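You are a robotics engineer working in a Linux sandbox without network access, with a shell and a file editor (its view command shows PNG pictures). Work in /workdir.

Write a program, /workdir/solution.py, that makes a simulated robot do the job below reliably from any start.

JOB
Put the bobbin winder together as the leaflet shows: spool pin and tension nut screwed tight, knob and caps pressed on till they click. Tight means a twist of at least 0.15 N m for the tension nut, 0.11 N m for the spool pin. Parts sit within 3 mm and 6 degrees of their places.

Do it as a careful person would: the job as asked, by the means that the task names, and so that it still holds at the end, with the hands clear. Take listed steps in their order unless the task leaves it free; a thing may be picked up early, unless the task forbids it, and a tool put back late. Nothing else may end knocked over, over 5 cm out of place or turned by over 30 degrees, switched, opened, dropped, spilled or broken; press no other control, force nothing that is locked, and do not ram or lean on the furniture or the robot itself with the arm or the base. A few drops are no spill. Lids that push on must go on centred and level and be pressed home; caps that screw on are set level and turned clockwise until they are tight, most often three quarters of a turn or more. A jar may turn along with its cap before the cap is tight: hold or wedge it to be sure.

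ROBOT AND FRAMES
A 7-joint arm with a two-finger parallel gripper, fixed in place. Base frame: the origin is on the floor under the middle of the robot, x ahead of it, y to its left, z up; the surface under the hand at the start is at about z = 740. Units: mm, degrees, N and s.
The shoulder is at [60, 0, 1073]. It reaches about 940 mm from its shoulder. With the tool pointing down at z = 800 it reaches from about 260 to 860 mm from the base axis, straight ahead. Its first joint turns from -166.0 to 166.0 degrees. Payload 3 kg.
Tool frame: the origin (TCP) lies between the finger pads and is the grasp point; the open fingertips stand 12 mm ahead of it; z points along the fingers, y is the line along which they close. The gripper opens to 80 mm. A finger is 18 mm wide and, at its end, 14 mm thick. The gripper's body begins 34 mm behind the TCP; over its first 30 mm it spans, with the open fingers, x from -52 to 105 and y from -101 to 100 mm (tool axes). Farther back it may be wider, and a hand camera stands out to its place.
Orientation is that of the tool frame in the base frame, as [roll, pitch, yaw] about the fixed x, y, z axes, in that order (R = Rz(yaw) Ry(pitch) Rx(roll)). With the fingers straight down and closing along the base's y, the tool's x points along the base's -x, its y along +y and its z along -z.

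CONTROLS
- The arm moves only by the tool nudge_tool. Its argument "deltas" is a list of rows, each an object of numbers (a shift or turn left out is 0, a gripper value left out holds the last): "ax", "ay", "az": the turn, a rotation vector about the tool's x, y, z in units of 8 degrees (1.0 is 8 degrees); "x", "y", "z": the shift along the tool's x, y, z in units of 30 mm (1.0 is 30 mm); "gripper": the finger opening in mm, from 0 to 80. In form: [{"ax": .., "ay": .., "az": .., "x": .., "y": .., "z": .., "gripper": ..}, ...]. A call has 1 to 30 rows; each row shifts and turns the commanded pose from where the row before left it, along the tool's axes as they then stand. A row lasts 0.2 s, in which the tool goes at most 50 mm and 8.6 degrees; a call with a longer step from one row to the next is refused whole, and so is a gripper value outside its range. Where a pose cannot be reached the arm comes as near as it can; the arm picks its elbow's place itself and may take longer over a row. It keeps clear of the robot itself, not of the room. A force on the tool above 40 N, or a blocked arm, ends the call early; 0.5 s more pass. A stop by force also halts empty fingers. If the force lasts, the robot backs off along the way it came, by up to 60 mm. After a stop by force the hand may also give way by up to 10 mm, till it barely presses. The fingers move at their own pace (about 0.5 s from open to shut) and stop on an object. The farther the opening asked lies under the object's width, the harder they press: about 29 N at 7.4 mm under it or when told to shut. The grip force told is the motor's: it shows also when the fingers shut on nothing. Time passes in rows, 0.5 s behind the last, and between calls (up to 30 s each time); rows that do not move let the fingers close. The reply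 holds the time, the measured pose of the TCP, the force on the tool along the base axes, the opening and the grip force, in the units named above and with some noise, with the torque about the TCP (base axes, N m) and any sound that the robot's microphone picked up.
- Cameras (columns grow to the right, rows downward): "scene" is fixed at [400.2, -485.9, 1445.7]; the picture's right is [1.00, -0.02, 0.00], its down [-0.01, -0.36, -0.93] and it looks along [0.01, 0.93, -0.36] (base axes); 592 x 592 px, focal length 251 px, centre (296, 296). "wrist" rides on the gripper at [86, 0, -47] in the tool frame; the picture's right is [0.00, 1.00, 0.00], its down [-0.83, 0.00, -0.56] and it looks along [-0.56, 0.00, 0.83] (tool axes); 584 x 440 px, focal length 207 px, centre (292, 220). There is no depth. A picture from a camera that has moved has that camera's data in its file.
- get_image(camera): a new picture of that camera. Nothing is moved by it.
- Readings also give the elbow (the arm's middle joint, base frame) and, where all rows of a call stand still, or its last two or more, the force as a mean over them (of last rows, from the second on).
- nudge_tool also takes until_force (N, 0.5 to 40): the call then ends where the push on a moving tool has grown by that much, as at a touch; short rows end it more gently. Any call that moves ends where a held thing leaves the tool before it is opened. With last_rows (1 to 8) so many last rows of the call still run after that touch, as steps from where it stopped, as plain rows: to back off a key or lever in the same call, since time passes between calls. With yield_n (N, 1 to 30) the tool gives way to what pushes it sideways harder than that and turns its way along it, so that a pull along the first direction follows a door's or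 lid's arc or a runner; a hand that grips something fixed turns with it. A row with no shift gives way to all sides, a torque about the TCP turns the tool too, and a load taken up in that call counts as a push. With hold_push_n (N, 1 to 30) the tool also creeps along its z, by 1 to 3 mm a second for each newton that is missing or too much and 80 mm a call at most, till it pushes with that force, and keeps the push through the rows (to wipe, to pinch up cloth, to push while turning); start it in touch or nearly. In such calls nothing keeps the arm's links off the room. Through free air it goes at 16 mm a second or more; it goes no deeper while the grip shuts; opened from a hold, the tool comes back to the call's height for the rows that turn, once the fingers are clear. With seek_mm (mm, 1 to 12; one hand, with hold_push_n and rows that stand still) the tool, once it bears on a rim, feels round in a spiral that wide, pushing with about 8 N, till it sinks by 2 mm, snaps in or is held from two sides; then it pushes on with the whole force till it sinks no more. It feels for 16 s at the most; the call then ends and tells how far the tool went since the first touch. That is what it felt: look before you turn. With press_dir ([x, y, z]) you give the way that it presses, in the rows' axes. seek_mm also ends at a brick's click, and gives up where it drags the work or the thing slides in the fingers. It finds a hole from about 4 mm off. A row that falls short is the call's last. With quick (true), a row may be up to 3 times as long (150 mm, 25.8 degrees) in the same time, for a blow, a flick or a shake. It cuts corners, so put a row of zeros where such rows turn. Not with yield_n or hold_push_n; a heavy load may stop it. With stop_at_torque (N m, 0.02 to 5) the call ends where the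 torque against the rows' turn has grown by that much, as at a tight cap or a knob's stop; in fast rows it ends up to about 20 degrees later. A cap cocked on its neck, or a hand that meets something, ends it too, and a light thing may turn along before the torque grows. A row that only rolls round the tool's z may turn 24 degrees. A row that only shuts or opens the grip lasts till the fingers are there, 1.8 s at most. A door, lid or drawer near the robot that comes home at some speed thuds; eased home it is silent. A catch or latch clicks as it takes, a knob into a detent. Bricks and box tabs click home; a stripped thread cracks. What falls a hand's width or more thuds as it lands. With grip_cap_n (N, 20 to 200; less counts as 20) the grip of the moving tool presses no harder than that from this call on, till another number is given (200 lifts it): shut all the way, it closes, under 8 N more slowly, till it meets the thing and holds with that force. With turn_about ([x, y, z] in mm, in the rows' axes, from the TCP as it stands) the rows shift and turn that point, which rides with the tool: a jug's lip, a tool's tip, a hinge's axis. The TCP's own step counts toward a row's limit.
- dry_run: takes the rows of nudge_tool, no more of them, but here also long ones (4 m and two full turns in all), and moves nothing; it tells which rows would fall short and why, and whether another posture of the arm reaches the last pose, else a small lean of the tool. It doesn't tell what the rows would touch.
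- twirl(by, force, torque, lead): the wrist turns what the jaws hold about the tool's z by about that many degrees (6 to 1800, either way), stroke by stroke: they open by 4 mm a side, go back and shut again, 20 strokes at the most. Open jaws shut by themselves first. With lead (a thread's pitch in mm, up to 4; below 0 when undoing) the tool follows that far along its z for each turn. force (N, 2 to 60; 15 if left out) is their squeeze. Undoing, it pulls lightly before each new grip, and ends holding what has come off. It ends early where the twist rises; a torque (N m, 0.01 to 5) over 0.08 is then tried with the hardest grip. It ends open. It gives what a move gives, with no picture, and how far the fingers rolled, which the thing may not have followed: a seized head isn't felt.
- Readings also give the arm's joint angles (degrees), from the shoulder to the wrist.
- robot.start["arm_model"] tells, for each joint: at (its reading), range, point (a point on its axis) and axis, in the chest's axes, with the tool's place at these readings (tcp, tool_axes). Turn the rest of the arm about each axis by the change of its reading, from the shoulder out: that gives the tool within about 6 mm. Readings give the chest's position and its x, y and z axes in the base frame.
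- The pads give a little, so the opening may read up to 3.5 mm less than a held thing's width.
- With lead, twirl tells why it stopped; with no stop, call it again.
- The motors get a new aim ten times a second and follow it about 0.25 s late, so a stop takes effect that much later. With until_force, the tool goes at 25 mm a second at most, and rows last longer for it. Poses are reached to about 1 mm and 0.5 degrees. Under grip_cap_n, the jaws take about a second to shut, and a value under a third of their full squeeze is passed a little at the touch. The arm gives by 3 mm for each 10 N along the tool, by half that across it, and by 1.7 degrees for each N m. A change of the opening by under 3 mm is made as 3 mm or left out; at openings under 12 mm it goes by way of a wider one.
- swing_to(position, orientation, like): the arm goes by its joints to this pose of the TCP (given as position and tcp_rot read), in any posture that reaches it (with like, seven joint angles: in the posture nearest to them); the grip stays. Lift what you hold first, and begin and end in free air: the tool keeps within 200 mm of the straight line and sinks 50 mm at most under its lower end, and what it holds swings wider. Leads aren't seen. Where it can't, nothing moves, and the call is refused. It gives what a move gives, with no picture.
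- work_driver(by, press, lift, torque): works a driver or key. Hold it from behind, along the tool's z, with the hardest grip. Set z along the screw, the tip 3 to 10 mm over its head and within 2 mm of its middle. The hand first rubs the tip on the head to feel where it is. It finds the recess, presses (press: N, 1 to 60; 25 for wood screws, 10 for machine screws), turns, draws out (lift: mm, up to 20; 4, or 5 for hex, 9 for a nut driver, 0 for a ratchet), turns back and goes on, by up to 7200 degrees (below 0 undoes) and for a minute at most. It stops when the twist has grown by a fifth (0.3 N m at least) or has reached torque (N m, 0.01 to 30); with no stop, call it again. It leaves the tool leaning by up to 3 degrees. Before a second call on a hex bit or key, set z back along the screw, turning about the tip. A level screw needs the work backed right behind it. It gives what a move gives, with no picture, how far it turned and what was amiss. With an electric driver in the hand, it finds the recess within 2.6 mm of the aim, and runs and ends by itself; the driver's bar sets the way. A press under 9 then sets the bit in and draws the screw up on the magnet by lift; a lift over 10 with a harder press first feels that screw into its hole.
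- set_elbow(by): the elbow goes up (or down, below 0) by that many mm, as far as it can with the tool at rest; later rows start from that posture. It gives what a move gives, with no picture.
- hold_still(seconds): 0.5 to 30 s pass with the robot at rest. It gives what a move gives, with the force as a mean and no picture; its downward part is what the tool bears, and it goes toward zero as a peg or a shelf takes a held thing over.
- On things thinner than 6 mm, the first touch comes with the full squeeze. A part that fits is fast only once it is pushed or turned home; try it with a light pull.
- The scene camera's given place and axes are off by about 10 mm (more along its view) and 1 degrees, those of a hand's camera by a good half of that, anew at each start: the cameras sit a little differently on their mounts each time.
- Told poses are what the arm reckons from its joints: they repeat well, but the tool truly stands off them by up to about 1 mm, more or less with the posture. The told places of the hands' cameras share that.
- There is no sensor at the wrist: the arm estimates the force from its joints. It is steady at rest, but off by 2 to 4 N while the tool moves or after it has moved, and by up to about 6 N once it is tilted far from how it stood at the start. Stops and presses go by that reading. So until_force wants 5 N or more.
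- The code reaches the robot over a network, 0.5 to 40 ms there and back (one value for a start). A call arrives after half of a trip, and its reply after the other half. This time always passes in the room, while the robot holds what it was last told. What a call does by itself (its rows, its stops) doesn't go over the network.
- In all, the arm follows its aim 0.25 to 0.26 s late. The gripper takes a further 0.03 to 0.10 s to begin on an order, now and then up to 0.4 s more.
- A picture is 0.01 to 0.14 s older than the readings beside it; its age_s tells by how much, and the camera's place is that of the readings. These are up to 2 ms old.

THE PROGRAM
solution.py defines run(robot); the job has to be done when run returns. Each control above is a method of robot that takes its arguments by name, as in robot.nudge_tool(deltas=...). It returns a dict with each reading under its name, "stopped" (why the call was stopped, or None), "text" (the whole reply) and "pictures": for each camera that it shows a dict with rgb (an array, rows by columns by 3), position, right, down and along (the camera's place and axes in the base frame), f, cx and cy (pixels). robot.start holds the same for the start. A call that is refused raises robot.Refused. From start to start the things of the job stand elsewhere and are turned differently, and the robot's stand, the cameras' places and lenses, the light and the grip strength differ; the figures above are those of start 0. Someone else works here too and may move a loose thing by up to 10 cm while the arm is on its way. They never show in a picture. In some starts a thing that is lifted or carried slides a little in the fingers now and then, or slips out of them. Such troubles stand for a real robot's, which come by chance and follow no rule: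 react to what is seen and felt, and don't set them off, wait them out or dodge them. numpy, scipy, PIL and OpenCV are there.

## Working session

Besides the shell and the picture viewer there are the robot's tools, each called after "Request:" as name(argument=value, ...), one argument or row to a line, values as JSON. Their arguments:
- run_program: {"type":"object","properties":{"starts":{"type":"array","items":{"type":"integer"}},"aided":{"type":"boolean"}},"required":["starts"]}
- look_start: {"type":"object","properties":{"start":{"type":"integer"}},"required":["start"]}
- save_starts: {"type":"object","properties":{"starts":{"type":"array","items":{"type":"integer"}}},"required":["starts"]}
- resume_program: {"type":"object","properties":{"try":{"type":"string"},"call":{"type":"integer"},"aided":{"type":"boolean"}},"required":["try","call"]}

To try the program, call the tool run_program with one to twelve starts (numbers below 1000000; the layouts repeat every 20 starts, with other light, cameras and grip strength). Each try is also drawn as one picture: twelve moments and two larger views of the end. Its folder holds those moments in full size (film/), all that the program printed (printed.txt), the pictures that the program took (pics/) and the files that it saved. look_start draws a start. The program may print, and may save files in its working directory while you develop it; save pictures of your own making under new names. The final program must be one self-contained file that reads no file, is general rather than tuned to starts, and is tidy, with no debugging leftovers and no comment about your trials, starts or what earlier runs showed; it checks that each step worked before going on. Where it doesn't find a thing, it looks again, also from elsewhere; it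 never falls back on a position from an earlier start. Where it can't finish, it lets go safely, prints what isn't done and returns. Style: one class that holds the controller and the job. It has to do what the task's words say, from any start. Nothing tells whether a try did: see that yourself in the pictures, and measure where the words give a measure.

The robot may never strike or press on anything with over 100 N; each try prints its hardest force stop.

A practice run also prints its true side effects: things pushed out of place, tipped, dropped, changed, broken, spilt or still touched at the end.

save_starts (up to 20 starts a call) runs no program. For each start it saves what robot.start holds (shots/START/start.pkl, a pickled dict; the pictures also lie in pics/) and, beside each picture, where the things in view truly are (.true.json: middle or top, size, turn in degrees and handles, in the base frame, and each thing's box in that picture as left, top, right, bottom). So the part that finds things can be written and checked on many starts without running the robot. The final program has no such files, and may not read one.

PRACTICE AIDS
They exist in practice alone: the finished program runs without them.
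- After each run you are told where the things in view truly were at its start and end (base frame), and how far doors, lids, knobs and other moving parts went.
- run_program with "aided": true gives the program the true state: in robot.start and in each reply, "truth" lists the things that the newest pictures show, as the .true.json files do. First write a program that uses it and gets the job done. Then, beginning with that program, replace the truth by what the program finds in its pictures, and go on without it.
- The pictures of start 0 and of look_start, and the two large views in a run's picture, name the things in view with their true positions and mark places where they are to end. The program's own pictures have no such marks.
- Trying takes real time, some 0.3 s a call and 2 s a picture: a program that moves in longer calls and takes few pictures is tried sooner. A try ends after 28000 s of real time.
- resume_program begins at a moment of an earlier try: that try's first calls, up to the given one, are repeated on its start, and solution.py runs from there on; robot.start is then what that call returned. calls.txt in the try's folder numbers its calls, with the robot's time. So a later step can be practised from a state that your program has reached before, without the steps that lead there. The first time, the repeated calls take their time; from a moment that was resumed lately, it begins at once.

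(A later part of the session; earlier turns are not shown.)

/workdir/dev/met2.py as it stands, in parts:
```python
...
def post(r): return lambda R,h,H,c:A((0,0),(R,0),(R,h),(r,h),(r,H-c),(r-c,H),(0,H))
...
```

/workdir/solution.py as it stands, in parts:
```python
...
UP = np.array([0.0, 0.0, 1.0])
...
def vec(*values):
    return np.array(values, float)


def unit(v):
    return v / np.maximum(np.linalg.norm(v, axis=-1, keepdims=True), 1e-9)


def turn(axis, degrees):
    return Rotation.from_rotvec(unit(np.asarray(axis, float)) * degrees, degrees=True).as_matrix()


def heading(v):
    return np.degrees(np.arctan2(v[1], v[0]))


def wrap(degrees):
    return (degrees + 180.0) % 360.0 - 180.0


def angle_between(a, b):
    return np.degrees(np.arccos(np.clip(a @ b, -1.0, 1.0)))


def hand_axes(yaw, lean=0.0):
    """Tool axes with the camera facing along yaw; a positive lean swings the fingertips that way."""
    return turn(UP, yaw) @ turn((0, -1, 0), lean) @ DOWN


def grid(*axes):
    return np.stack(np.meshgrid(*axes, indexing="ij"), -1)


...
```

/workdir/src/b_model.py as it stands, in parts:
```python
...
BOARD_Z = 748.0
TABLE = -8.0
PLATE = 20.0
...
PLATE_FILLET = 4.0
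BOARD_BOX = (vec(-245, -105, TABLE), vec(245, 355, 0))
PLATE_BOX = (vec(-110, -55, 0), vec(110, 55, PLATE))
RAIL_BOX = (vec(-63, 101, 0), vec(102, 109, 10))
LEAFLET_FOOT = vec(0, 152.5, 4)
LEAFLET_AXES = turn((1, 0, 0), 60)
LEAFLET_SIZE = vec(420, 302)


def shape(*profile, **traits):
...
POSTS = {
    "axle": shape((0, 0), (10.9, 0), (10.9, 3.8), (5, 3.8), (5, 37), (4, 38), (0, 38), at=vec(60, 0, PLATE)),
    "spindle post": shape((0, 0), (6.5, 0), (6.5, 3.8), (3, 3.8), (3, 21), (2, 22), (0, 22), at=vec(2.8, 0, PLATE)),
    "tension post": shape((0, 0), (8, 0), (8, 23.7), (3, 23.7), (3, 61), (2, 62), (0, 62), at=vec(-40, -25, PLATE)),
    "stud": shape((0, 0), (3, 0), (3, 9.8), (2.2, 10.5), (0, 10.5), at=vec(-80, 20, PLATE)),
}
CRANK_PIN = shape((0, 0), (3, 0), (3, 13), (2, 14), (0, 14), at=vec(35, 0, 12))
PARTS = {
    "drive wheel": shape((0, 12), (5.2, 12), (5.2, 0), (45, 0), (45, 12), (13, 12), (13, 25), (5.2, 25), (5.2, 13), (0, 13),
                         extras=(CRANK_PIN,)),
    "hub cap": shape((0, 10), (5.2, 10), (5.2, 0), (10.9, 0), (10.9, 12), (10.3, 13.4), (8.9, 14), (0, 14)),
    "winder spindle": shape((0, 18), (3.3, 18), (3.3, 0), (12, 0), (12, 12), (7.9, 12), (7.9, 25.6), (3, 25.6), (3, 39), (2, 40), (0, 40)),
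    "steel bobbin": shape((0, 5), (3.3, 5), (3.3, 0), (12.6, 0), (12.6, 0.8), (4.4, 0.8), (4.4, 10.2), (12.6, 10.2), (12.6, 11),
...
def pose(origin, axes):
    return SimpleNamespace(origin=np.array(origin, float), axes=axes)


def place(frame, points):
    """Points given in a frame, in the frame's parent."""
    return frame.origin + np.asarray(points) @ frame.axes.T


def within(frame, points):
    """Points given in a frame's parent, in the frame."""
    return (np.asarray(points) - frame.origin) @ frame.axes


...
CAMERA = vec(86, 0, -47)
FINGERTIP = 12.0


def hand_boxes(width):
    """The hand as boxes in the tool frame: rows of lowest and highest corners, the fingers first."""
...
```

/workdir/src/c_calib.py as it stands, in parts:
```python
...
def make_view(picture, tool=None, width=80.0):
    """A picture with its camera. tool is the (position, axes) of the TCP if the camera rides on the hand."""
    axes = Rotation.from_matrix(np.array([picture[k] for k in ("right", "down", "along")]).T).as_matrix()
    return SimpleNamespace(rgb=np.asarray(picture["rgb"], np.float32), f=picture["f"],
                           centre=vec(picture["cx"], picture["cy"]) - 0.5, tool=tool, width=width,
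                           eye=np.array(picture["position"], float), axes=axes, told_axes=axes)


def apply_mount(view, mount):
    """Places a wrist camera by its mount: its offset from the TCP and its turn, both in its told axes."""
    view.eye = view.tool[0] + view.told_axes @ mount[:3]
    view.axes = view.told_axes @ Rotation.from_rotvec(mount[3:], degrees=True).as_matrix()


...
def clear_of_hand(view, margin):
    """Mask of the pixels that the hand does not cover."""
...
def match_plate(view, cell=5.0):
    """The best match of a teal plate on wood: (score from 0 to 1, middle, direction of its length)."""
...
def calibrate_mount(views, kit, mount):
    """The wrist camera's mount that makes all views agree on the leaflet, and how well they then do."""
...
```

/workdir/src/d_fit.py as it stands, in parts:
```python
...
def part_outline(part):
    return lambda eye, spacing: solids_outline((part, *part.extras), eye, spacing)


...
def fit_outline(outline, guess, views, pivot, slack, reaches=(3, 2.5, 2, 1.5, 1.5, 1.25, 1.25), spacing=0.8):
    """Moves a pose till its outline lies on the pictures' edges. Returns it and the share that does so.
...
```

```bash
cd /workdir && mkdir -p old && cat > src/f_room.py <<'EOF'


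# ---------------------------------------------------------------------------- room for the hand


def box_distance(points, boxes):
    """Signed distance from each of the boxes (rows of lowest and highest corners) to the nearest point."""
    if len(points) == 0:
        return np.full(len(boxes), np.inf)
    beyond = np.maximum(boxes[:, None, 0] - points, points - boxes[:, None, 1])
    return (np.linalg.norm(np.maximum(beyond, 0), axis=-1) + np.minimum(beyond.max(-1), 0)).min(1)


def box_edges(box, spacing):
    lines = [np.linspace(low, high, int((high - low) / spacing) + 2) for low, high in np.transpose(box)]
    return np.concatenate([grid(*[line if k == along else line[[0, -1]] for k, line in enumerate(lines)]).reshape(-1, 3)
                           for along in range(3)])


def skin(solid, spacing=3.0):
    """Points over the surface of a solid of revolution and what is fixed to it."""
    rings = np.concatenate([np.linspace(a, b, int(np.linalg.norm(b - a) / (2 * spacing)) + 1, endpoint=False)
                            for a, b in zip(solid.profile, solid.profile[1:])])
    points = [(r * np.cos(a), r * np.sin(a), h) for r, h in rings
              for a in np.linspace(0, 2 * np.pi, int(2 * np.pi * r / spacing) + 1, endpoint=False)]
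    return np.concatenate([points + solid.at] + [skin(extra, spacing) for extra in solid.extras])


def fixed_distance(points):
    """Distance of points in the kit frame from the table and all that stays on it, bar the posts."""
    sheet = (points - LEAFLET_FOOT) @ LEAFLET_AXES
    distances = []
    for at, boxes in ((points, FLAT_THINGS), (sheet, SLOPING_THINGS)):
        beyond = np.maximum(boxes[:, None, 0] - at, at - boxes[:, None, 1])
        distances.append((np.linalg.norm(np.maximum(beyond, 0), axis=-1) + np.minimum(beyond.max(-1), 0)).min(0))
    return np.minimum(*distances)


FIXED_EDGES = np.concatenate([box_edges(box, 4) for box in (BOARD_BOX, PLATE_BOX, RAIL_BOX, *BESIDE_BOXES)]
                             + [LEAFLET_FOOT + box_edges(box, 8) @ LEAFLET_AXES.T for box in SLOPING_THINGS]
                             + [skin(post) for post in POSTS.values()])
FIXED_EDGES = FIXED_EDGES[(abs(FIXED_EDGES[:, 0]) < 520) & (abs(FIXED_EDGES[:, 1] - 60) < 300) & (FIXED_EDGES[:, 2] > -1)]


def hand_room(tool, width, loose):
    """Free room (mm) at a tool pose in the kit frame: of the fingers from what is fixed,
    of the fingers from the loose points, and of the rest of the hand from both."""
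    boxes = hand_boxes(width)
    corners = place(tool, boxes[:, CORNERS, range(3)])
    fixed = fixed_distance(corners.reshape(-1, 3)).reshape(-1, 8).min(1)
    rooms = []
    for points in (FIXED_EDGES, loose):
        points = within(tool, points)
        near = ((points > (-70, -120, -305)) & (points < (120, 120, 30))).all(1)
        rooms.append(box_distance(points[near], boxes))
    fixed = np.minimum(fixed, rooms[0])
    return vec(fixed[:FINGER_BOXES].min(), rooms[1][:FINGER_BOXES].min(), np.minimum(fixed, rooms[1])[FINGER_BOXES:].min())
EOF
python3 - <<'EOF'
s=open('/workdir/src/b_model.py').read()
s=s.replace('''BOARD_BOX = (vec(-245, -105, TABLE), vec(245, 355, 0))
PLATE_BOX = (vec(-110, -55, 0), vec(110, 55, PLATE))
RAIL_BOX = (vec(-63, 101, 0), vec(102, 109, 10))
''','''RAIL = 10.0
TABLE_BOX = ((-2000, -2000, -500), (2000, 2000, TABLE))
BOARD_BOX = ((-245, -105, -50), (245, 355, 0))
PLATE_BOX = ((-110, -55, -50), (110, 55, PLATE))
RAIL_BOX = ((-63, 101, -50), (102, 109, RAIL))
BESIDE_BOXES = (((-900, -140, -50), (-362, 400, 45)), ((325, -100, -50), (900, 400, 40)))  # other people's things
FLAT_THINGS = np.array([TABLE_BOX, BOARD_BOX, PLATE_BOX, RAIL_BOX, *BESIDE_BOXES], float)
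''')
s=s.replace('''LEAFLET_SIZE = vec(420, 302)
''','''LEAFLET_SIZE = vec(420, 302)
SLOPING_THINGS = np.array([((-212, -3, -150), (212, 305, 0)), ((-900, 0, -200), (-370, 330, -40))], float)
''')
s=s.replace('''FINGERTIP = 12.0
''','''FINGERTIP = 12.0
FINGER_BOXES = 6
CORNERS = grid(*[[0, 1]] * 3).reshape(8, 3)
''')
open('/workdir/src/b_model.py','w').write(s)
EOF
cat > dev/proto1.py <<'EOF'
import pickle,time,re
LOG=open('log.txt','w')
def log(*a): print(*a,file=LOG,flush=True)
np.set_printoptions(precision=2,suppress=True,linewidth=200)
class W:
    def __init__(s,robot):
        s.robot=robot; s.note(robot.start); s.parts={}; s.saved=[]; s.truth={}
        v=make_view(robot.start['pictures']['wrist']); s.mount=np.r_[(v.eye-s.tool.origin)@v.axes,0,0,0]
    def note(s,o):
        s.o=o; s.tool=pose(o['position'],Rotation.from_euler('xyz',o['tcp_rot'],degrees=True).as_matrix()); s.width=o['width']; return o
    def say(s,tag):
        o=s.o; t=o['text']
        extra={k:v for k,v in o.items() if k not in('stopped','text','clock','position','tcp_rot','contact_force','wrist_torque','width','gripper_force','joint angles','elbow','pictures','truth','chest position','chest axes',"joints allow a turn about the tool's z of")}
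        log(' ',tag,'t',o['clock'],within(s.kit,s.tool.origin),'F',o['contact_force'],'T',o['wrist_torque'],'w',o['width'],o['gripper_force'],o['stopped'],extra)
    def split(s,p):
        z=p.axes[:,2]; swing=unit(np.cross(-UP,z))*angle_between(-UP,z)
        flat=Rotation.from_rotvec(-swing,degrees=True).as_matrix()@p.axes
        az=heading(p.origin)+45
        return np.r_[p.origin,az+wrap(heading(-flat[:,0])-az),swing]
    def rows(s,way,pace=40):
        a=s.split(s.tool); last=s.tool; rows=[]
        for p in way:
            b=s.split(p); d=b-a
            n=int(max(np.linalg.norm(d[:3])/pace,(abs(d[3])+np.linalg.norm(d[4:]))/8))+1
            for t in np.arange(1,n+1)/n:
                c=a+t*d; q=pose(c[:3],Rotation.from_rotvec(c[4:],degrees=True).as_matrix()@hand_axes(c[3]))
                rows.append(dict(zip(('x','y','z','ax','ay','az'),map(float,np.r_[within(last,q.origin)/30,Rotation.from_matrix(last.axes.T@q.axes).as_rotvec(degrees=True)/8]))))
                last=q
            a=b; rows+=[{'x':0.0}]
        return rows
    def glide(s,*way,pace=40,**kw):
        rows=s.rows(way,pace)
        while rows:
            s.note(s.robot.nudge_tool(deltas=rows[:30],**kw)); rows=rows[30:]
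            if s.o['stopped']: s.say('STOP'); break
    def settle(s,p):
        E=[]
        for k in range(4):
            e=within(s.tool,p.origin); r=Rotation.from_matrix(s.tool.axes.T@p.axes).as_rotvec(degrees=True); E.append(np.r_[e,r])
            if abs(e).max()<0.25 and abs(r).max()<0.3: break
            s.glide(p)
        log('  settle',*E)
    def grip(s,w):
        s.note(s.robot.nudge_tool(deltas=[{'gripper':float(w)},{'x':0.}])); s.say('grip %.1f'%w)
    def look(s,tag=''):
        o=s.robot.get_image(camera='wrist')
        v=make_view(o['pictures']['wrist'],(s.tool.origin,s.tool.axes),s.width); apply_mount(v,s.mount); v.clear=clear_of_hand(v,2)
        for t in o.get('truth') or []: s.truth[t['name']+(str(int(within(s.kit,t['centre'])[0]>-10)) if t['name']=='tension disc' and hasattr(s,'kit') else '')]=t
        s.saved.append(dict(tag=tag,pic=o['pictures']['wrist'],pos=s.tool.origin,axes=s.tool.axes,width=s.width,truth=o.get('truth')))
        return v
    def at(s,p,yaw=0,lean=0): return pose(place(s.kit,p),s.kit.axes@hand_axes(90+yaw,lean))
    def find_kit(s):
        def frame(b):
            K=turn(UP,b[2])
            if K[:,1]@b[1]<0: K=turn(UP,b[2]+180)
            return pose(np.r_[b[1][:2],BOARD_Z],K)
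        s.kit=frame(max([match_plate(make_view(p)) for p in s.robot.start['pictures'].values()],key=lambda b:b[0]))
        s.glide(pose(np.r_[s.tool.origin[:2],1100],s.tool.axes),s.at((0,0,350)),s.at((0,0,230)))
        V=[s.look('over')]; s.kit=frame(match_plate(V[0]))
        for at,yaw,lean in[((0,110,200),0,22),((-90,110,185),-50,10),((-50,125,215),-90,0),((0,100,235),0,-20),((50,125,215),90,0),((90,110,185),50,10),((0,110,160),0,0),((-120,-40,150),0,0),((0,-40,150),0,0),((120,-40,150),0,0)]:
            s.glide(s.at(at,yaw,lean)); V.append(s.look('cal'))
        s.mount,e=calibrate_mount(V,s.kit,s.mount)
        s.kit,q=fit_outline(base_outline,s.kit,V,vec(0,0,20),[10,10,3,.001,.001,5],reaches=(12,8,5,3,2,1.5,1.25,1.25),spacing=1.2)
        s.kit.axes=turn(UP,heading(s.kit.axes[:,0]))
        log('mount',s.mount,e,'kit',s.kit.origin,q)
    def local(s,p): return pose(within(s.kit,p.origin),s.kit.axes.T@p.axes)
    def cloud(s,skip=None):
        return np.concatenate([np.empty((0,3))]+[within(s.kit,place(p,skin(PARTS[n.rstrip('01')]))) for n,p in s.parts.items() if n!=skip])
    def best_yaw(s,tcp,width,skip,prefer=0,extra=None):
        C=s.cloud(skip); best=[]
        if extra is not None: C=np.r_[C,within(s.kit,extra)]
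        for yaw in range(-90,181,10):
            p=pose(tcp,s.kit.axes@hand_axes(90+yaw)); r=hand_room(s.local(pose(tcp+UP*2,p.axes)),width,C)
            best.append((np.exp(-r/[3,3,8]).sum()+abs(yaw-prefer)*1e-4,yaw,r))
        b=min(best,key=lambda b:b[0]); log('  yaw',b); return s.kit.axes@hand_axes(90+b[1])
    def travel(s,p,z=125):
        z=s.kit.origin[2]+z
        s.glide(pose(np.r_[s.tool.origin[:2],max(z,s.tool.origin[2])],s.tool.axes),pose(np.r_[p.origin[:2],max(z,p.origin[2])],p.axes),p)
    def measure(s,name,axes,tag):
        part=PARTS[name.rstrip('01')]; g=s.parts[name]; top=place(g,(0,0,part.height)); V=[]
        C=s.cloud()
        for k,off in enumerate((-70,0)):
            for h in range(35,140,10):
                p=pose(top+UP*h+axes[:,0]*off,axes); r=hand_room(s.local(p),80,C)
                if r.min()>12: break
            s.travel(p); V.append(s.look(tag+name))
        f,q=fit_outline(part_outline(part),g,V,vec(0,0,part.height/2),[3,3,1.5,.3,.3,5],reaches=(5,4,3,2,1.5,1.25,1.25))
        log('  fit',name,within(s.kit,f.origin),f.origin-g.origin,heading(f.axes[:,0]),round(q,2)); s.parts[name]=f
    def down(s,mm,force=7,row=1.0,**kw):
        z0=s.tool.origin[2]
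        while mm>0.01:
            d=min(mm,30*row); n=int(np.ceil(d/row)); mm-=d
            s.note(s.robot.nudge_tool(deltas=[{'z':d/n/30}]*n,until_force=force,**kw)); s.say('down')
            if s.o['stopped']: break
    def pick(s,name,h,dia,touch=False):
        part=PARTS[name.rstrip('01')]; log(name)
        extra=place(s.parts[name],skin(CRANK_PIN)) if part.extras else None
        axes=s.best_yaw(place(s.parts[name],(0,0,h)),dia+12,name,prefer=0,extra=extra)
        s.grip(80); s.measure(name,axes,'pre ')
        g=pose(place(s.parts[name],(0,0,h)),axes)
        s.grip(dia+12)
        up=pose(g.origin+UP*max(part.height-h+15,6),axes); s.glide(up); s.settle(up)
        if touch:
            s.glide(pose(g.origin+UP*3,axes),pace=10); s.down(6,5,0.5)
        else:
            s.glide(g,pace=10); s.say('at'); log('  err',within(s.tool,g.origin))
        s.grip(0); s.look('shut '+name)
        p=s.parts.pop(name); s.held=pose(within(s.tool,p.origin)*[1,0,1],s.tool.axes.T@p.axes); log('  held',s.held.origin)
        s.glide(pose(s.tool.origin+UP*30,axes),pace=15); s.say('lifted')
    def put(s,name,post,top,seat,dia,axes=None,kind='slide'):
        if axes is None: axes=s.best_yaw(post+UP*(seat+s.held.origin[2]),dia+10,name,prefer=0)
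        p=pose(post+UP*(top+4)-axes@s.held.origin,axes)
        s.travel(p,150); s.settle(p); s.say('hover'); s.look('hover '+name)
        depth=lambda: place(s.tool,s.held.origin)[2]-post[2]
        goal=max(seat,top+s.held.origin[2]*-1-31) 
        s.down(top+4-goal+(2 if goal==seat else 0),7,1.0); log('  bottom at',depth(),'top',top,'seat',seat)
        if depth()>top-2 and s.o['stopped'] and kind=='slide':
            s.note(s.robot.nudge_tool(deltas=[{'x':0.}]*5,hold_push_n=8,seek_mm=4)); s.say('seek'); log(s.o['text']); log('  bottom at',depth())
            s.down(max(depth()-goal+2,1),7,1.0);log('  bottom at',depth())
        s.look('down '+name)
        s.parts[name]=pose(post+UP*seat,s.tool.axes@s.held.axes)
        if kind=='screw':
            for k in range(3):
                s.note(s.robot.twirl(by=1080,force=20,torque=0.2,lead=1.0)); s.say('twirl'); log(s.o['text']); s.look('twirl '+name)
                if s.o['stopped']: break
        s.grip(dia+10)
        s.glide(pose(s.tool.origin+UP*40,s.tool.axes),pace=15); s.look('off '+name)
        if kind=='click':
            s.grip(0); H=PARTS[name].height
            p=pose(post+UP*(seat+H+12+8),axes); s.glide(p,pace=15)
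            for f in (10,20,30,38):
                s.down(16,f if f==10 else 10,0.5); log('  top at',s.tool.origin[2]-12-post[2],seat+H); log(s.o['text'])
                if 'click' in s.o['text']: break
            s.glide(pose(s.tool.origin+UP*30,s.tool.axes),pace=15); s.grip(80); s.look('pressed '+name)
def run(robot):
    w=W(robot); w.find_kit()
    for n,t in w.truth.items():
        if n.rstrip('01') in PARTS and n!='tension disc':
            P=PARTS[n.rstrip('01')]; w.parts[n]=pose(np.r_[t['centre'][:2],t['foot_top_z'][0]],w.kit.axes)
    log(list(w.parts))
    P={k:place(w.kit,p.at) for k,p in POSTS.items()}
    try:
        w.pick('drive wheel',25.5,26); w.put('drive wheel',P['axle'],38,3.8,26,axes=w.kit.axes@w.held.axes.T)
        w.pick('hub cap',14,22); w.put('hub cap',P['axle'],38,28.8,22,kind='click')
        w.pick('winder spindle',25.5,16); w.put('winder spindle',P['spindle post'],22,3.8,16)
        w.pick('steel bobbin',12,25,True); w.put('steel bobbin',P['spindle post'],43.8,29.4,25)
        w.pick('tension disc0',12,26,True); w.put('tension disc0',P['tension post'],62,23.7,26)
        w.pick('tension disc1',12,26,True); w.put('tension disc1',P['tension post'],62,27.2,26)
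        w.pick('tension spring',14,13); w.put('tension spring',P['tension post'],62,30.7,13)
        w.pick('tension nut',15,26); w.put('tension nut',P['tension post'],62,45.7,26,kind='screw')
        w.pick('spool pin',50,6); w.put('spool pin',P['stud'],10.5,0,6,kind='screw')
        w.pick('spool felt',12.5,40); w.put('spool felt',P['stud'],76,16.4,40)
        w.pick('orange spool',38,32); w.put('orange spool',P['stud'],76,21.4,32)
        w.pick('spool cap',14,24); w.put('spool cap',P['stud'],76,66.4,24,kind='click')
        w.travel(w.at((0,-60,170))); w.look('end')
    finally:
        pickle.dump(dict(views=w.saved,kit=w.kit,mount=w.mount),open('rec.pkl','wb'))
EOF
cat src/*.py dev/proto1.py > solution.py && python3 -c "import solution" ; rm -f log.txt
```

```text
(no output)
```

Request:
run_program(
  starts=[45],
  aided=true,
)

```text
start 45: the program ran to its end; ended at 788 s after 364 calls; force stops 1, the hardest at 40 N; side effects: none; picture: runs/009_start45/film.png
truly, at the start (base frame, mm): drive wheel middle [615.0, 410.0, 761.0], turned -45.0 degrees; winder spindle middle [401.0, 384.0, 768.0], turned 71.0 degrees; steel bobbin middle [482.0, 289.0, 753.0], turned 30.0 degrees; tension disc middle [467.0, 587.0, 760.0], turned -45.0 degrees; tension disc middle [506.0, 548.0, 760.0], turned -45.0 degrees; tension spring middle [404.0, 654.0, 755.0], turned -51.0 degrees; spool felt middle [548.0, 504.0, 760.0], turned -45.0 degrees; orange spool middle [299.0, 629.0, 770.0], turned 39.0 degrees; hub cap middle [437.0, 322.0, 755.0], turned -41.0 degrees; crank knob middle [285.0, 575.0, 757.0], turned 16.0 degrees; tension nut middle [234.0, 545.0, 755.0], turned 168.0 degrees; spool pin middle [361.0, 658.0, 786.0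], turned 135.0 degrees; spool cap middle [317.0, 713.0, 755.0], turned -45.0 degrees; winder base middle [421.0, 484.0, 789.0], turned -45.0 degrees; work board middle [509.0, 573.0, 749.0], turned -45.0 degrees
truly, at the end (base frame, mm): drive wheel middle [462.0, 444.0, 785.0], turned -44.0 degrees; winder spindle middle [421.0, 483.0, 792.0], turned -28.0 degrees; steel bobbin middle [421.0, 483.0, 803.0], turned -61.0 degrees; tension disc middle [374.0, 495.0, 794.0], turned -64.0 degrees; tension disc middle [373.0, 495.0, 797.0], turned -33.0 degrees; tension spring middle [374.0, 495.0, 806.0], turned -35.0 degrees; spool felt middle [377.0, 555.0, 787.0], turned -67.0 degrees; orange spool middle [376.0, 555.0, 812.0], turned -13.0 degrees; hub cap middle [462.0, 444.0, 806.0], turned -116.0 degrees; crank knob middle [284.0, 582.0, 757.0], turned 87.0 degrees; tension nut middle [373.0, 495.0, 821.0], turned 150.0 degrees; spool pin middle [376.0, 555.0, 806.0], turned 170.0 degrees; spool cap middle [376.0, 556.0, 843.0], turned -1.0 degrees; winder base middle [419.0, 485.0, 789.0], turned -44.0 degrees; work board middle [509.0, 574.0, 749.0], turned -45.0 degrees; winder leaflet middle [597.0, 662.0, 881.0], turned -45.0 degrees
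```

```bash
cd /workdir && cut -c1-260 runs/009_start45/log.txt | head -150
```

```text
mount [  2.73 -50.06 -96.93  -0.01  -0.45   0.09] 0.040788572018458175 kit [420.73 484.63 748.22] 0.727417241171205
['drive wheel', 'winder spindle', 'steel bobbin', 'tension disc0', 'tension disc1', 'tension spring', 'spool felt', 'orange spool', 'hub cap', 'crank knob', 'tension nut', 'spool pin', 'spool cap']
drive wheel
  yaw (np.float64(0.05382864963662058), 40, array([15.28, 10.76, 33.06]))
  grip 80.0 t 32.0 [119.25 -33.17 149.68] F [0.3, -0.7, 0.6] T [0.13, 0.14, -0.1] w 80.1 0.1 None {'mean force': [0.33, -0.76, 0.55]}
  fit drive wheel [189.78  85.21  -0.66] [ 0.12  0.51 -0.44] -45.22932889583367 0.82
  grip 38.0 t 38.2 [190.21  85.19  59.88] F [1.6, -0.8, 0.8] T [0.08, 0.08, 0.01] w 38.5 0.1 None {'mean force': [1.89, -0.87, 1.11]}
  settle [-0.18  0.24  0.24 -0.1   0.1  -0.35] [-0.08 -0.87  0.04  0.1  -0.4   0.15] [-0.03  0.83  0.14 -0.1   0.1   0.15] [ 0.16 -0.39  0.24 -0.1   0.1  -0.35]
  at t 44.0 [190.14  85.12  25.08] F [1.6, -4.1, 1.3] T [0.43, 0.07, -0.13] w 38.5 0.0 None {}
  err [-0.28  0.25  0.24]
  grip 0.0 t 45.2 [190.21  85.47  25.28] F [1.6, -3.0, 1.4] T [0.29, 0.16, -0.1] w 25.5 26.2 None {'mean force': [1.39, -3.38, 1.19]}
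  held [-0.21  0.   25.94]
  lifted t 46.5 [189.85  84.98  55.18] F [2.5, -2.5, -3.7] T [0.29, 0.32, -0.15] w 25.5 25.8 None {}
  settle [ 0.67 -0.32 -0.06  0.01  0.14 -0.38] [ 0.34  0.52 -0.35  0.21 -0.36  0.22] [-0.23 -0.24  0.04 -0.39  0.14 -0.18] [-0.22 -0.14  0.24  0.11  0.24 -0.18]
  hover t 52.3 [60.1  -0.27 88.18] F [1.4, 0.3, -3.1] T [-0.06, 0.1, -0.05] w 25.7 26.2 None {}
  down t 58.9 [60.31 -0.06 57.88] F [2.1, -0.8, -1.3] T [0.16, 0.29, -0.05] w 25.7 26.4 None {}
  down t 61.6 [60.67  0.01 49.18] F [2.1, -1.2, -0.3] T [0.16, 0.19, -0.08] w 25.7 25.8 None {}
  bottom at 3.2429642390791287 top 38 seat 3.8
  grip 36.0 t 62.6 [60.46  0.08 48.28] F [3.1, -2.5, 1.6] T [0.34, 0.28, 0.0] w 35.6 0.1 None {'mean force': [2.71, -2.21, 1.37]}
hub cap
  yaw (np.float64(0.32100458823326716), 40, array([ 3.78, 13.15, 30.78]))
  grip 80.0 t 65.3 [60.31 -0.2  87.98] F [0.2, -1.1, -0.2] T [0.21, -0.04, -0.03] w 79.6 0.0 None {'mean force': [0.17, -1.13, -0.23]}
  fit hub cap [ 125.94 -102.9     0.15] [-0.11  0.8   0.36] -45.05037998850897 0.83
  grip 34.0 t 71.1 [ 127.44 -102.96   49.48] F [1.8, -1.8, 2.0] T [0.07, 0.16, 0.04] w 34.3 0.0 None {'mean force': [1.79, -1.77, 2.06]}
  settle [-0.41 -0.05  0.14  0.1  -0.3   0.15] [ 0.11  0.1  -0.26 -0.1   0.1  -0.25] [ 0.11  0.1  -0.46 -0.1   0.1  -0.25] [ 0.31  0.09  0.54 -0.1   0.    0.25]
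  at t 76.9 [ 125.74 -102.96   14.08] F [1.9, -1.0, 1.7] T [0.07, 0.24, 0.02] w 34.3 0.0 None {}
  err [ 0.08 -0.19 -0.06]
  grip 0.0 t 78.0 [ 125.74 -102.96   14.08] F [1.9, -1.0, 1.8] T [0.06, 0.24, 0.02] w 21.1 26.1 None {'mean force': [1.92, -0.98, 1.76]}
  held [-0.01 -0.   13.94]
  lifted t 79.4 [ 126.52 -103.59   43.08] F [3.3, -1.0, -1.0] T [0.08, 0.34, -0.07] w 21.1 26.4 None {}
  yaw (np.float64(0.2266691011087088), -30, array([11.01,  4.95, 40.74]))
  settle [-1.09 -1.37  0.15  0.    0.2   0.15] [ 1.12  0.06  0.25 -0.3  -0.1   0.15] [-0.34  0.08  0.45  0.1   0.2   0.15] [-0.52  0.34 -0.75  0.1   0.2   0.15]
  hover t 87.1 [59.96  0.01 76.08] F [2.2, -2.0, 2.0] T [0.21, 0.29, 0.07] w 21.1 25.9 None {}
  down t 90.9 [60.1   1.   64.78] F [0.4, -2.9, 5.3] T [0.24, 0.21, -0.01] w 21.1 26.4 None {}
  bottom at 30.846831750764636 top 38 seat 28.8
  grip 32.0 t 92.3 [60.1   0.86 64.88] F [1.1, -1.9, 0.9] T [0.25, 0.18, 0.0] w 32.1 0.0 None {'mean force': [1.05, -1.88, 0.96]}
  grip 0.0 t 94.8 [ 60.24   0.01 102.18] F [3.2, -2.3, 0.4] T [0.26, 0.41, -0.09] w 0.0 20.1 None {'mean force': [3.18, -2.32, 0.38]}
  down t 100.6 [59.89  0.36 76.88] F [1.5, -1.4, 2.9] T [0.13, 0.25, 0.0] w 0.0 20.0 stopped in row 20: the force on the tool changed by as much as was asked; the commanded pose now lies on the row's line, as far along as the tool got {'stopped in row 20': "th
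  top at 44.884867583833625 42.8
clock: 100.6
position: [463.3, 442.5, 825.1]
tcp_rot: [180.0, 0.1, -164.9]
contact_force: [1.5, -1.4, 2.9]
wrist_torque: [0.13, 0.25, 0.0]
width: 0.0
gripper_force: 20.0
joint angles: [49.6, 29.9, -1.9, 116.5, 1.6, 33.6, 31.4]
elbow: [210.0, 173.2, 1306.0]
joints allow a turn about the tool's z of: [120.0, -280.0]
chest position: [0.0, 0.2, 1073.1]
chest axes: [[1.0, 0.0, 0.0], [0.0, 1.0, 0.0], [0.0, 0.0, 1.0]]
stopped in row 20: the force on the tool changed by as much as was asked; the commanded pose now lies on the row's line, as far along as the tool got
  down t 103.3 [59.82  0.43 76.88] F [1.8, -1.6, 3.0] T [0.07, 0.23, -0.04] w 0.0 20.0 stopped in row 11: the force on the tool changed by as much as was asked; the commanded pose now lies on the row's line, as far along as the tool got {'stopped in row 11': "
  top at 44.884867583833625 42.8
clock: 103.3
position: [463.3, 442.6, 825.1]
tcp_rot: [180.0, 0.1, -164.9]
contact_force: [1.8, -1.6, 3.0]
wrist_torque: [0.07, 0.23, -0.04]
width: 0.0
gripper_force: 20.0
joint angles: [49.6, 29.9, -1.9, 116.5, 1.6, 33.5, 31.5]
elbow: [211.1, 173.0, 1306.1]
joints allow a turn about the tool's z of: [120.0, -280.0]
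chest position: [0.0, 0.2, 1073.1]
chest axes: [[1.0, 0.0, 0.0], [0.0, 1.0, 0.0], [0.0, 0.0, 1.0]]
stopped in row 11: the force on the tool changed by as much as was asked; the commanded pose now lies on the row's line, as far along as the tool got
  down t 105.9 [59.82  0.43 76.88] F [1.9, -2.2, 2.4] T [0.16, 0.23, 0.0] w 0.0 19.6 stopped in row 10: the force on the tool changed by as much as was asked; the commanded pose now lies on the row's line, as far along as the tool got {'stopped in row 10': "th
  top at 44.884867583833625 42.8
clock: 105.9
position: [463.3, 442.6, 825.1]
tcp_rot: [180.0, 0.1, -164.9]
contact_force: [1.9, -2.2, 2.4]
wrist_torque: [0.16, 0.23, 0.0]
width: 0.0
gripper_force: 19.6
joint angles: [49.6, 29.9, -1.9, 116.5, 1.6, 33.6, 31.5]
elbow: [211.1, 173.0, 1306.1]
joints allow a turn about the tool's z of: [120.0, -280.0]
chest position: [0.0, 0.2, 1073.1]
chest axes: [[1.0, 0.0, 0.0], [0.0, 1.0, 0.0], [0.0, 0.0, 1.0]]
stopped in row 10: the force on the tool changed by as much as was asked; the commanded pose now lies on the row's line, as far along as the tool got
  down t 108.5 [59.75  0.5  76.88] F [1.7, -2.5, 2.3] T [0.2, 0.19, 0.01] w 0.0 20.2 stopped in row 10: the force on the tool changed by as much as was asked; the commanded pose now lies on the row's line, as far along as the tool got {'stopped in row 10': "th
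  top at 44.884867583833625 42.8
clock: 108.5
position: [463.3, 442.7, 825.1]
tcp_rot: [180.0, 0.1, -164.9]
contact_force: [1.7, -2.5, 2.3]
wrist_torque: [0.2, 0.19, 0.01]
width: 0.0
gripper_force: 20.2
joint angles: [49.5, 29.9, -1.8, 116.4, 1.6, 33.6, 31.5]
elbow: [211.1, 173.0, 1306.1]
joints allow a turn about the tool's z of: [120.0, -280.0]
chest position: [0.0, 0.2, 1073.1]
chest axes: [[1.0, 0.0, 0.0], [0.0, 1.0, 0.0], [0.0, 0.0, 1.0]]
stopped in row 10: the force on the tool changed by as much as was asked; the commanded pose now lies on the row's line, as far along as the tool got
  grip 80.0 t 111.1 [ 59.82   0.43 106.68] F [3.1, -0.6, 0.4] T [0.09, 0.3, -0.09] w 79.9 0.1 None {'mean force': [3.12, -0.61, 0.44]}
winder spindle
  yaw (np.float64(0.025428731523165975), 10, array([15.28, 28.38, 32.04]))
  grip 80.0 t 112.2 [ 59.82   0.43 106.68] F [3.1, -0.7, 0.4] T [0.1, 0.3, -0.09] w 79.9 0.0 None {'mean force': [3.12, -0.62, 0.41]}
  fit winder spindle [ 56.8  -84.67  -0.45] [-0.06  0.61 -0.24] -45.050588525385194 0.76
  grip 28.0 t 118.7 [ 57.56 -85.34  74.88] F [2.7, -0.8, 1.4] T [-0.04, 0.27, 0.04] w 28.4 0.1 None {'mean force': [2.65, -0.87, 1.43]}
  settle [ 0.2  -0.05  0.24  0.1  -0.2  -0.05]
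  at t 121.0 [ 56.71 -84.92  24.98] F [1.7, -2.8, 4.2] T [0.36, 0.17, -0.03] w 28.4 0.1 None {}
  err [-0.21 -0.12 -0.06]
  grip 0.0 t 122.1 [ 56.71 -84.92  25.08] F [1.6, -3.1, 4.0] T [0.37, 0.18, -0.03] w 15.2 26.0 None {'mean force': [1.69, -3.02, 4.09]}
  held [-0.14 -0.   25.54]
  lifted t 123.5 [ 56.22 -84.28  54.98] F [0.6, -2.1, -2.2] T [0.21, 0.15, -0.03] w 15.2 26.2 None {}
  yaw (np.float64(0.29481989862695024), -90, array([10.08,  6.15, 16.82]))
  settle [ 0.02  0.32  0.55  0.1  -0.3   0.35] [-0.11  0.46  0.35  0.3   0.2  -0.15] [-0.33 -0.32 -0.75 -0.4  -0.1  -0.15] [-0.11  0.61  0.35  0.3   0.2  -0.15]
  hover t 132.0 [ 3.25  0.67 71.88] F [1.5, -1.6, 1.5] T [0.2, 0.15, 0.0] w 15.2 26.4 None {}
  down t 137.6 [ 3.11  0.38 49.08] F [-0.8, -4.3, 4.3] T [0.36, 0.01, -0.07] w 15.2 26.2 None {}
  bottom at 3.548446943642034 top 22 seat 3.8
  grip 26.0 t 139.0 [ 3.04  0.17 49.08] F [0.1, -3.3, -0.1] T [0.38, 0.02, -0.07] w 26.2 0.2 None {'mean force': [0.05, -3.31, -0.02]}
steel bobbin
  yaw (np.float64(0.5584793681525501), 40, array([ 1.78,   inf, 46.77]))
  grip 80.0 t 141.8 [ 3.18  0.88 86.38] F [1.7, -2.3, 1.1] T [0.09, 0.16, -0.05] w 80.1 0.0 None {'mean force': [1.75, -2.32, 1.1]}
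  fit steel bobbin [181.07 -95.04   0.21] [-0.61  0.33  0.43] -45.05037618020632 0.72
  grip 37.0 t 150.5 [182.16 -94.85  45.38] F [2.0, -1.3, 1.3] T [0.1, 0.18, -0.06] w 37.0 0.1 None {'mean force': [1.99, -1.26, 1.35]}
  settle [-0.08 -0.49  0.57 -0.    0.1  -0.25] [ 0.11 -0.8  -0.43  0.2  -0.4   0.25] [ 0.36  0.98 -0.13 -0.    0.1  -0.25] [-0.46 -0.35 -0.13  0.    0.1   0.25]
  down t 159.2 [182.09 -94.92  12.38] F [2.1, -2.0, 2.8] T [0.18, 0.19, -0.04] w 37.2 0.1 None {}
  grip 0.0 t 160.3 [181.53 -95.63  12.28] F [1.7, -1.2, 1.8] T [0.15, 0.18, 0.02] w 24.2 25.9 stopped in row 2: the force on the tool passed its limit at 40 N (the readings are from after the stop); the commanded pose is now the measured one {'mean force': [2.
  held [-0.76 -0.   12.07]
  lifted t 161.7 [181.6  -95.27  42.28] F [1.3, -2.4, -0.6] T [0.26, 0.13, -0.05] w 24.2 25.7 None {'stops so far': '1, the hardest at 40 N'}
  yaw (np.float64(0.06750725320089251), -50, array([17.89,  9.82, 30.5 ]))
  settle [ 0.74 -0.15 -0.68  0.   -0.1  -0.25] [ 0.83 -0.26  0.72  0.   -0.1  -0.25] [-0.34  0.14 -0.19 -0.   -0.1   0.25] [-0.34  0.14 -0.19 -0.   -0.1   0.25]
  hover t 170.0 [ 1.91 -0.11 80.58] F [3.2, -2.1, 0.9] T [0.17, 0.29, -0.01] w 24.2 26.1 None {'stops so far': '1, the hardest at 40 N'}
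  down t 175.1 [ 2.05  0.03 62.18] F [1.4, -2.2, 1.5] T [0.28, 0.13, -0.05] w 24.2 25.9 stopped in row 21: the force on the tool changed by as much as was asked; the commanded pose now lies on the row's line, as far along as the tool got {'stops so far': '1, t
  bottom at 30.11940186805043 top 43.8 seat 29.4
  grip 35.0 t 176.2 [ 2.05  0.03 62.18] F [1.5, -2.1, 1.1] T [0.28, 0.13, -0.05] w 35.2 0.0 None {'mean force': [1.44, -2.18, 1.15], 'stops so far': '1, the hardest at 40 N'}
tension disc0
  yaw (np.float64(0.7318663522836606), -10, array([ 1.78,  7.94, 17.77]))
  grip 80.0 t 179.1 [  2.26  -0.47 102.38] F [1.7, -1.6, -0.8] T [0.2, 0.28, -0.04] w 80.1 0.1 None {'mean force': [1.7, -1.54, -0.79], 'stops so far': '1, the hardest at 40 N'}
  fit tension disc0 [-40.48 104.91  11.02] [-0.62  0.4   1.23] -45.050416721820795 0.76
  grip 38.0 t 185.2 [-39.55 105.56  47.58] F [2.2, -0.8, 2.4] T [0.13, 0.34, 0.08] w 38.3 0.1 None {'mean force': [2.17, -0.75, 2.41], 'stops so far': '1, the hardest at 40 N'}
  settle [-0.16  0.25  0.17  0.1  -0.3  -0.25] [ 0.62  0.19 -0.04  0.    0.3   0.25] [-0.37 -0.14  0.27  0.1  -0.1  -0.05] [-0.45 -0.2   0.17  0.1  -0.1  -0.05]
  down t 194.0 [-40.75 104.64  22.38] F [2.6, -0.5, 0.0] T [-0.08, 0.29, -0.19] w 38.3 0.0 stopped in row 12: the force on the tool changed by as much as was asked; the commanded pose now lies on the row's line, as far along as the tool got {'stops so far': '1
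  grip 0.0 t 195.2 [-40.75 104.64  22.28] F [2.9, -0.5, 0.2] T [-0.06, 0.29, -0.2] w 24.4 25.5 None {'mean force': [2.82, -0.6, 0.33], 'stops so far': '1, the hardest at 40 N'}
  held [-0.33 -0.   11.27]
  lifted t 196.5 [-40.19 104.93  52.28] F [3.6, -0.4, -1.5] T [-0.01, 0.36, -0.2] w 24.4 26.1 None {'stops so far': '1, the hardest at 40 N'}
  yaw (np.float64(0.36477630971804686), -30, array([10.08, 20.55,  8.97]))
  settle [-0.72  0.52 -0.18  0.    0.2   0.15] [-0.01 -0.22 -0.38  0.    0.2   0.15] [ 0.05 -0.41 -0.08  0.   -0.2  -0.15] [ 0.05 -0.41 -0.18  0.   -0.2  -0.15]
  hover t 203.3 [-39.37 -25.6   98.38] F [1.7, -0.3, 1.0] T [0.08, 0.19, 0.04] w 24.4 26.3 None {'stops so far': '1, the hardest at 40 N'}
  down t 209.9 [-39.93 -25.32  68.08] F [2.2, -0.3, 2.3] T [0.19, 0.27, -0.05] w 24.4 26.1 None {'stops so far': '1, the hardest at 40 N'}
  down t 213.5 [-39.79 -25.32  56.28] F [0.4, -0.6, 3.3] T [-0.02, 0.18, -0.02] w 24.4 25.8 stopped in row 15: the force on the tool changed by as much as was asked; the commanded pose now lies on the row's line, as far along as the tool got {'stops so far': '
  bottom at 25.018679187904922 top 62 seat 23.7
  grip 36.0 t 214.7 [-39.79 -25.32  56.28] F [0.6, -0.5, 2.7] T [-0.02, 0.17, -0.01] w 36.5 0.0 None {'mean force': [0.62, -0.45, 2.72], 'stops so far': '1, the hardest at 40 N'}
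tension disc1
  yaw (np.float64(1.0992527201568514), -20, array([1.78, 6.47, 6.76]))
```

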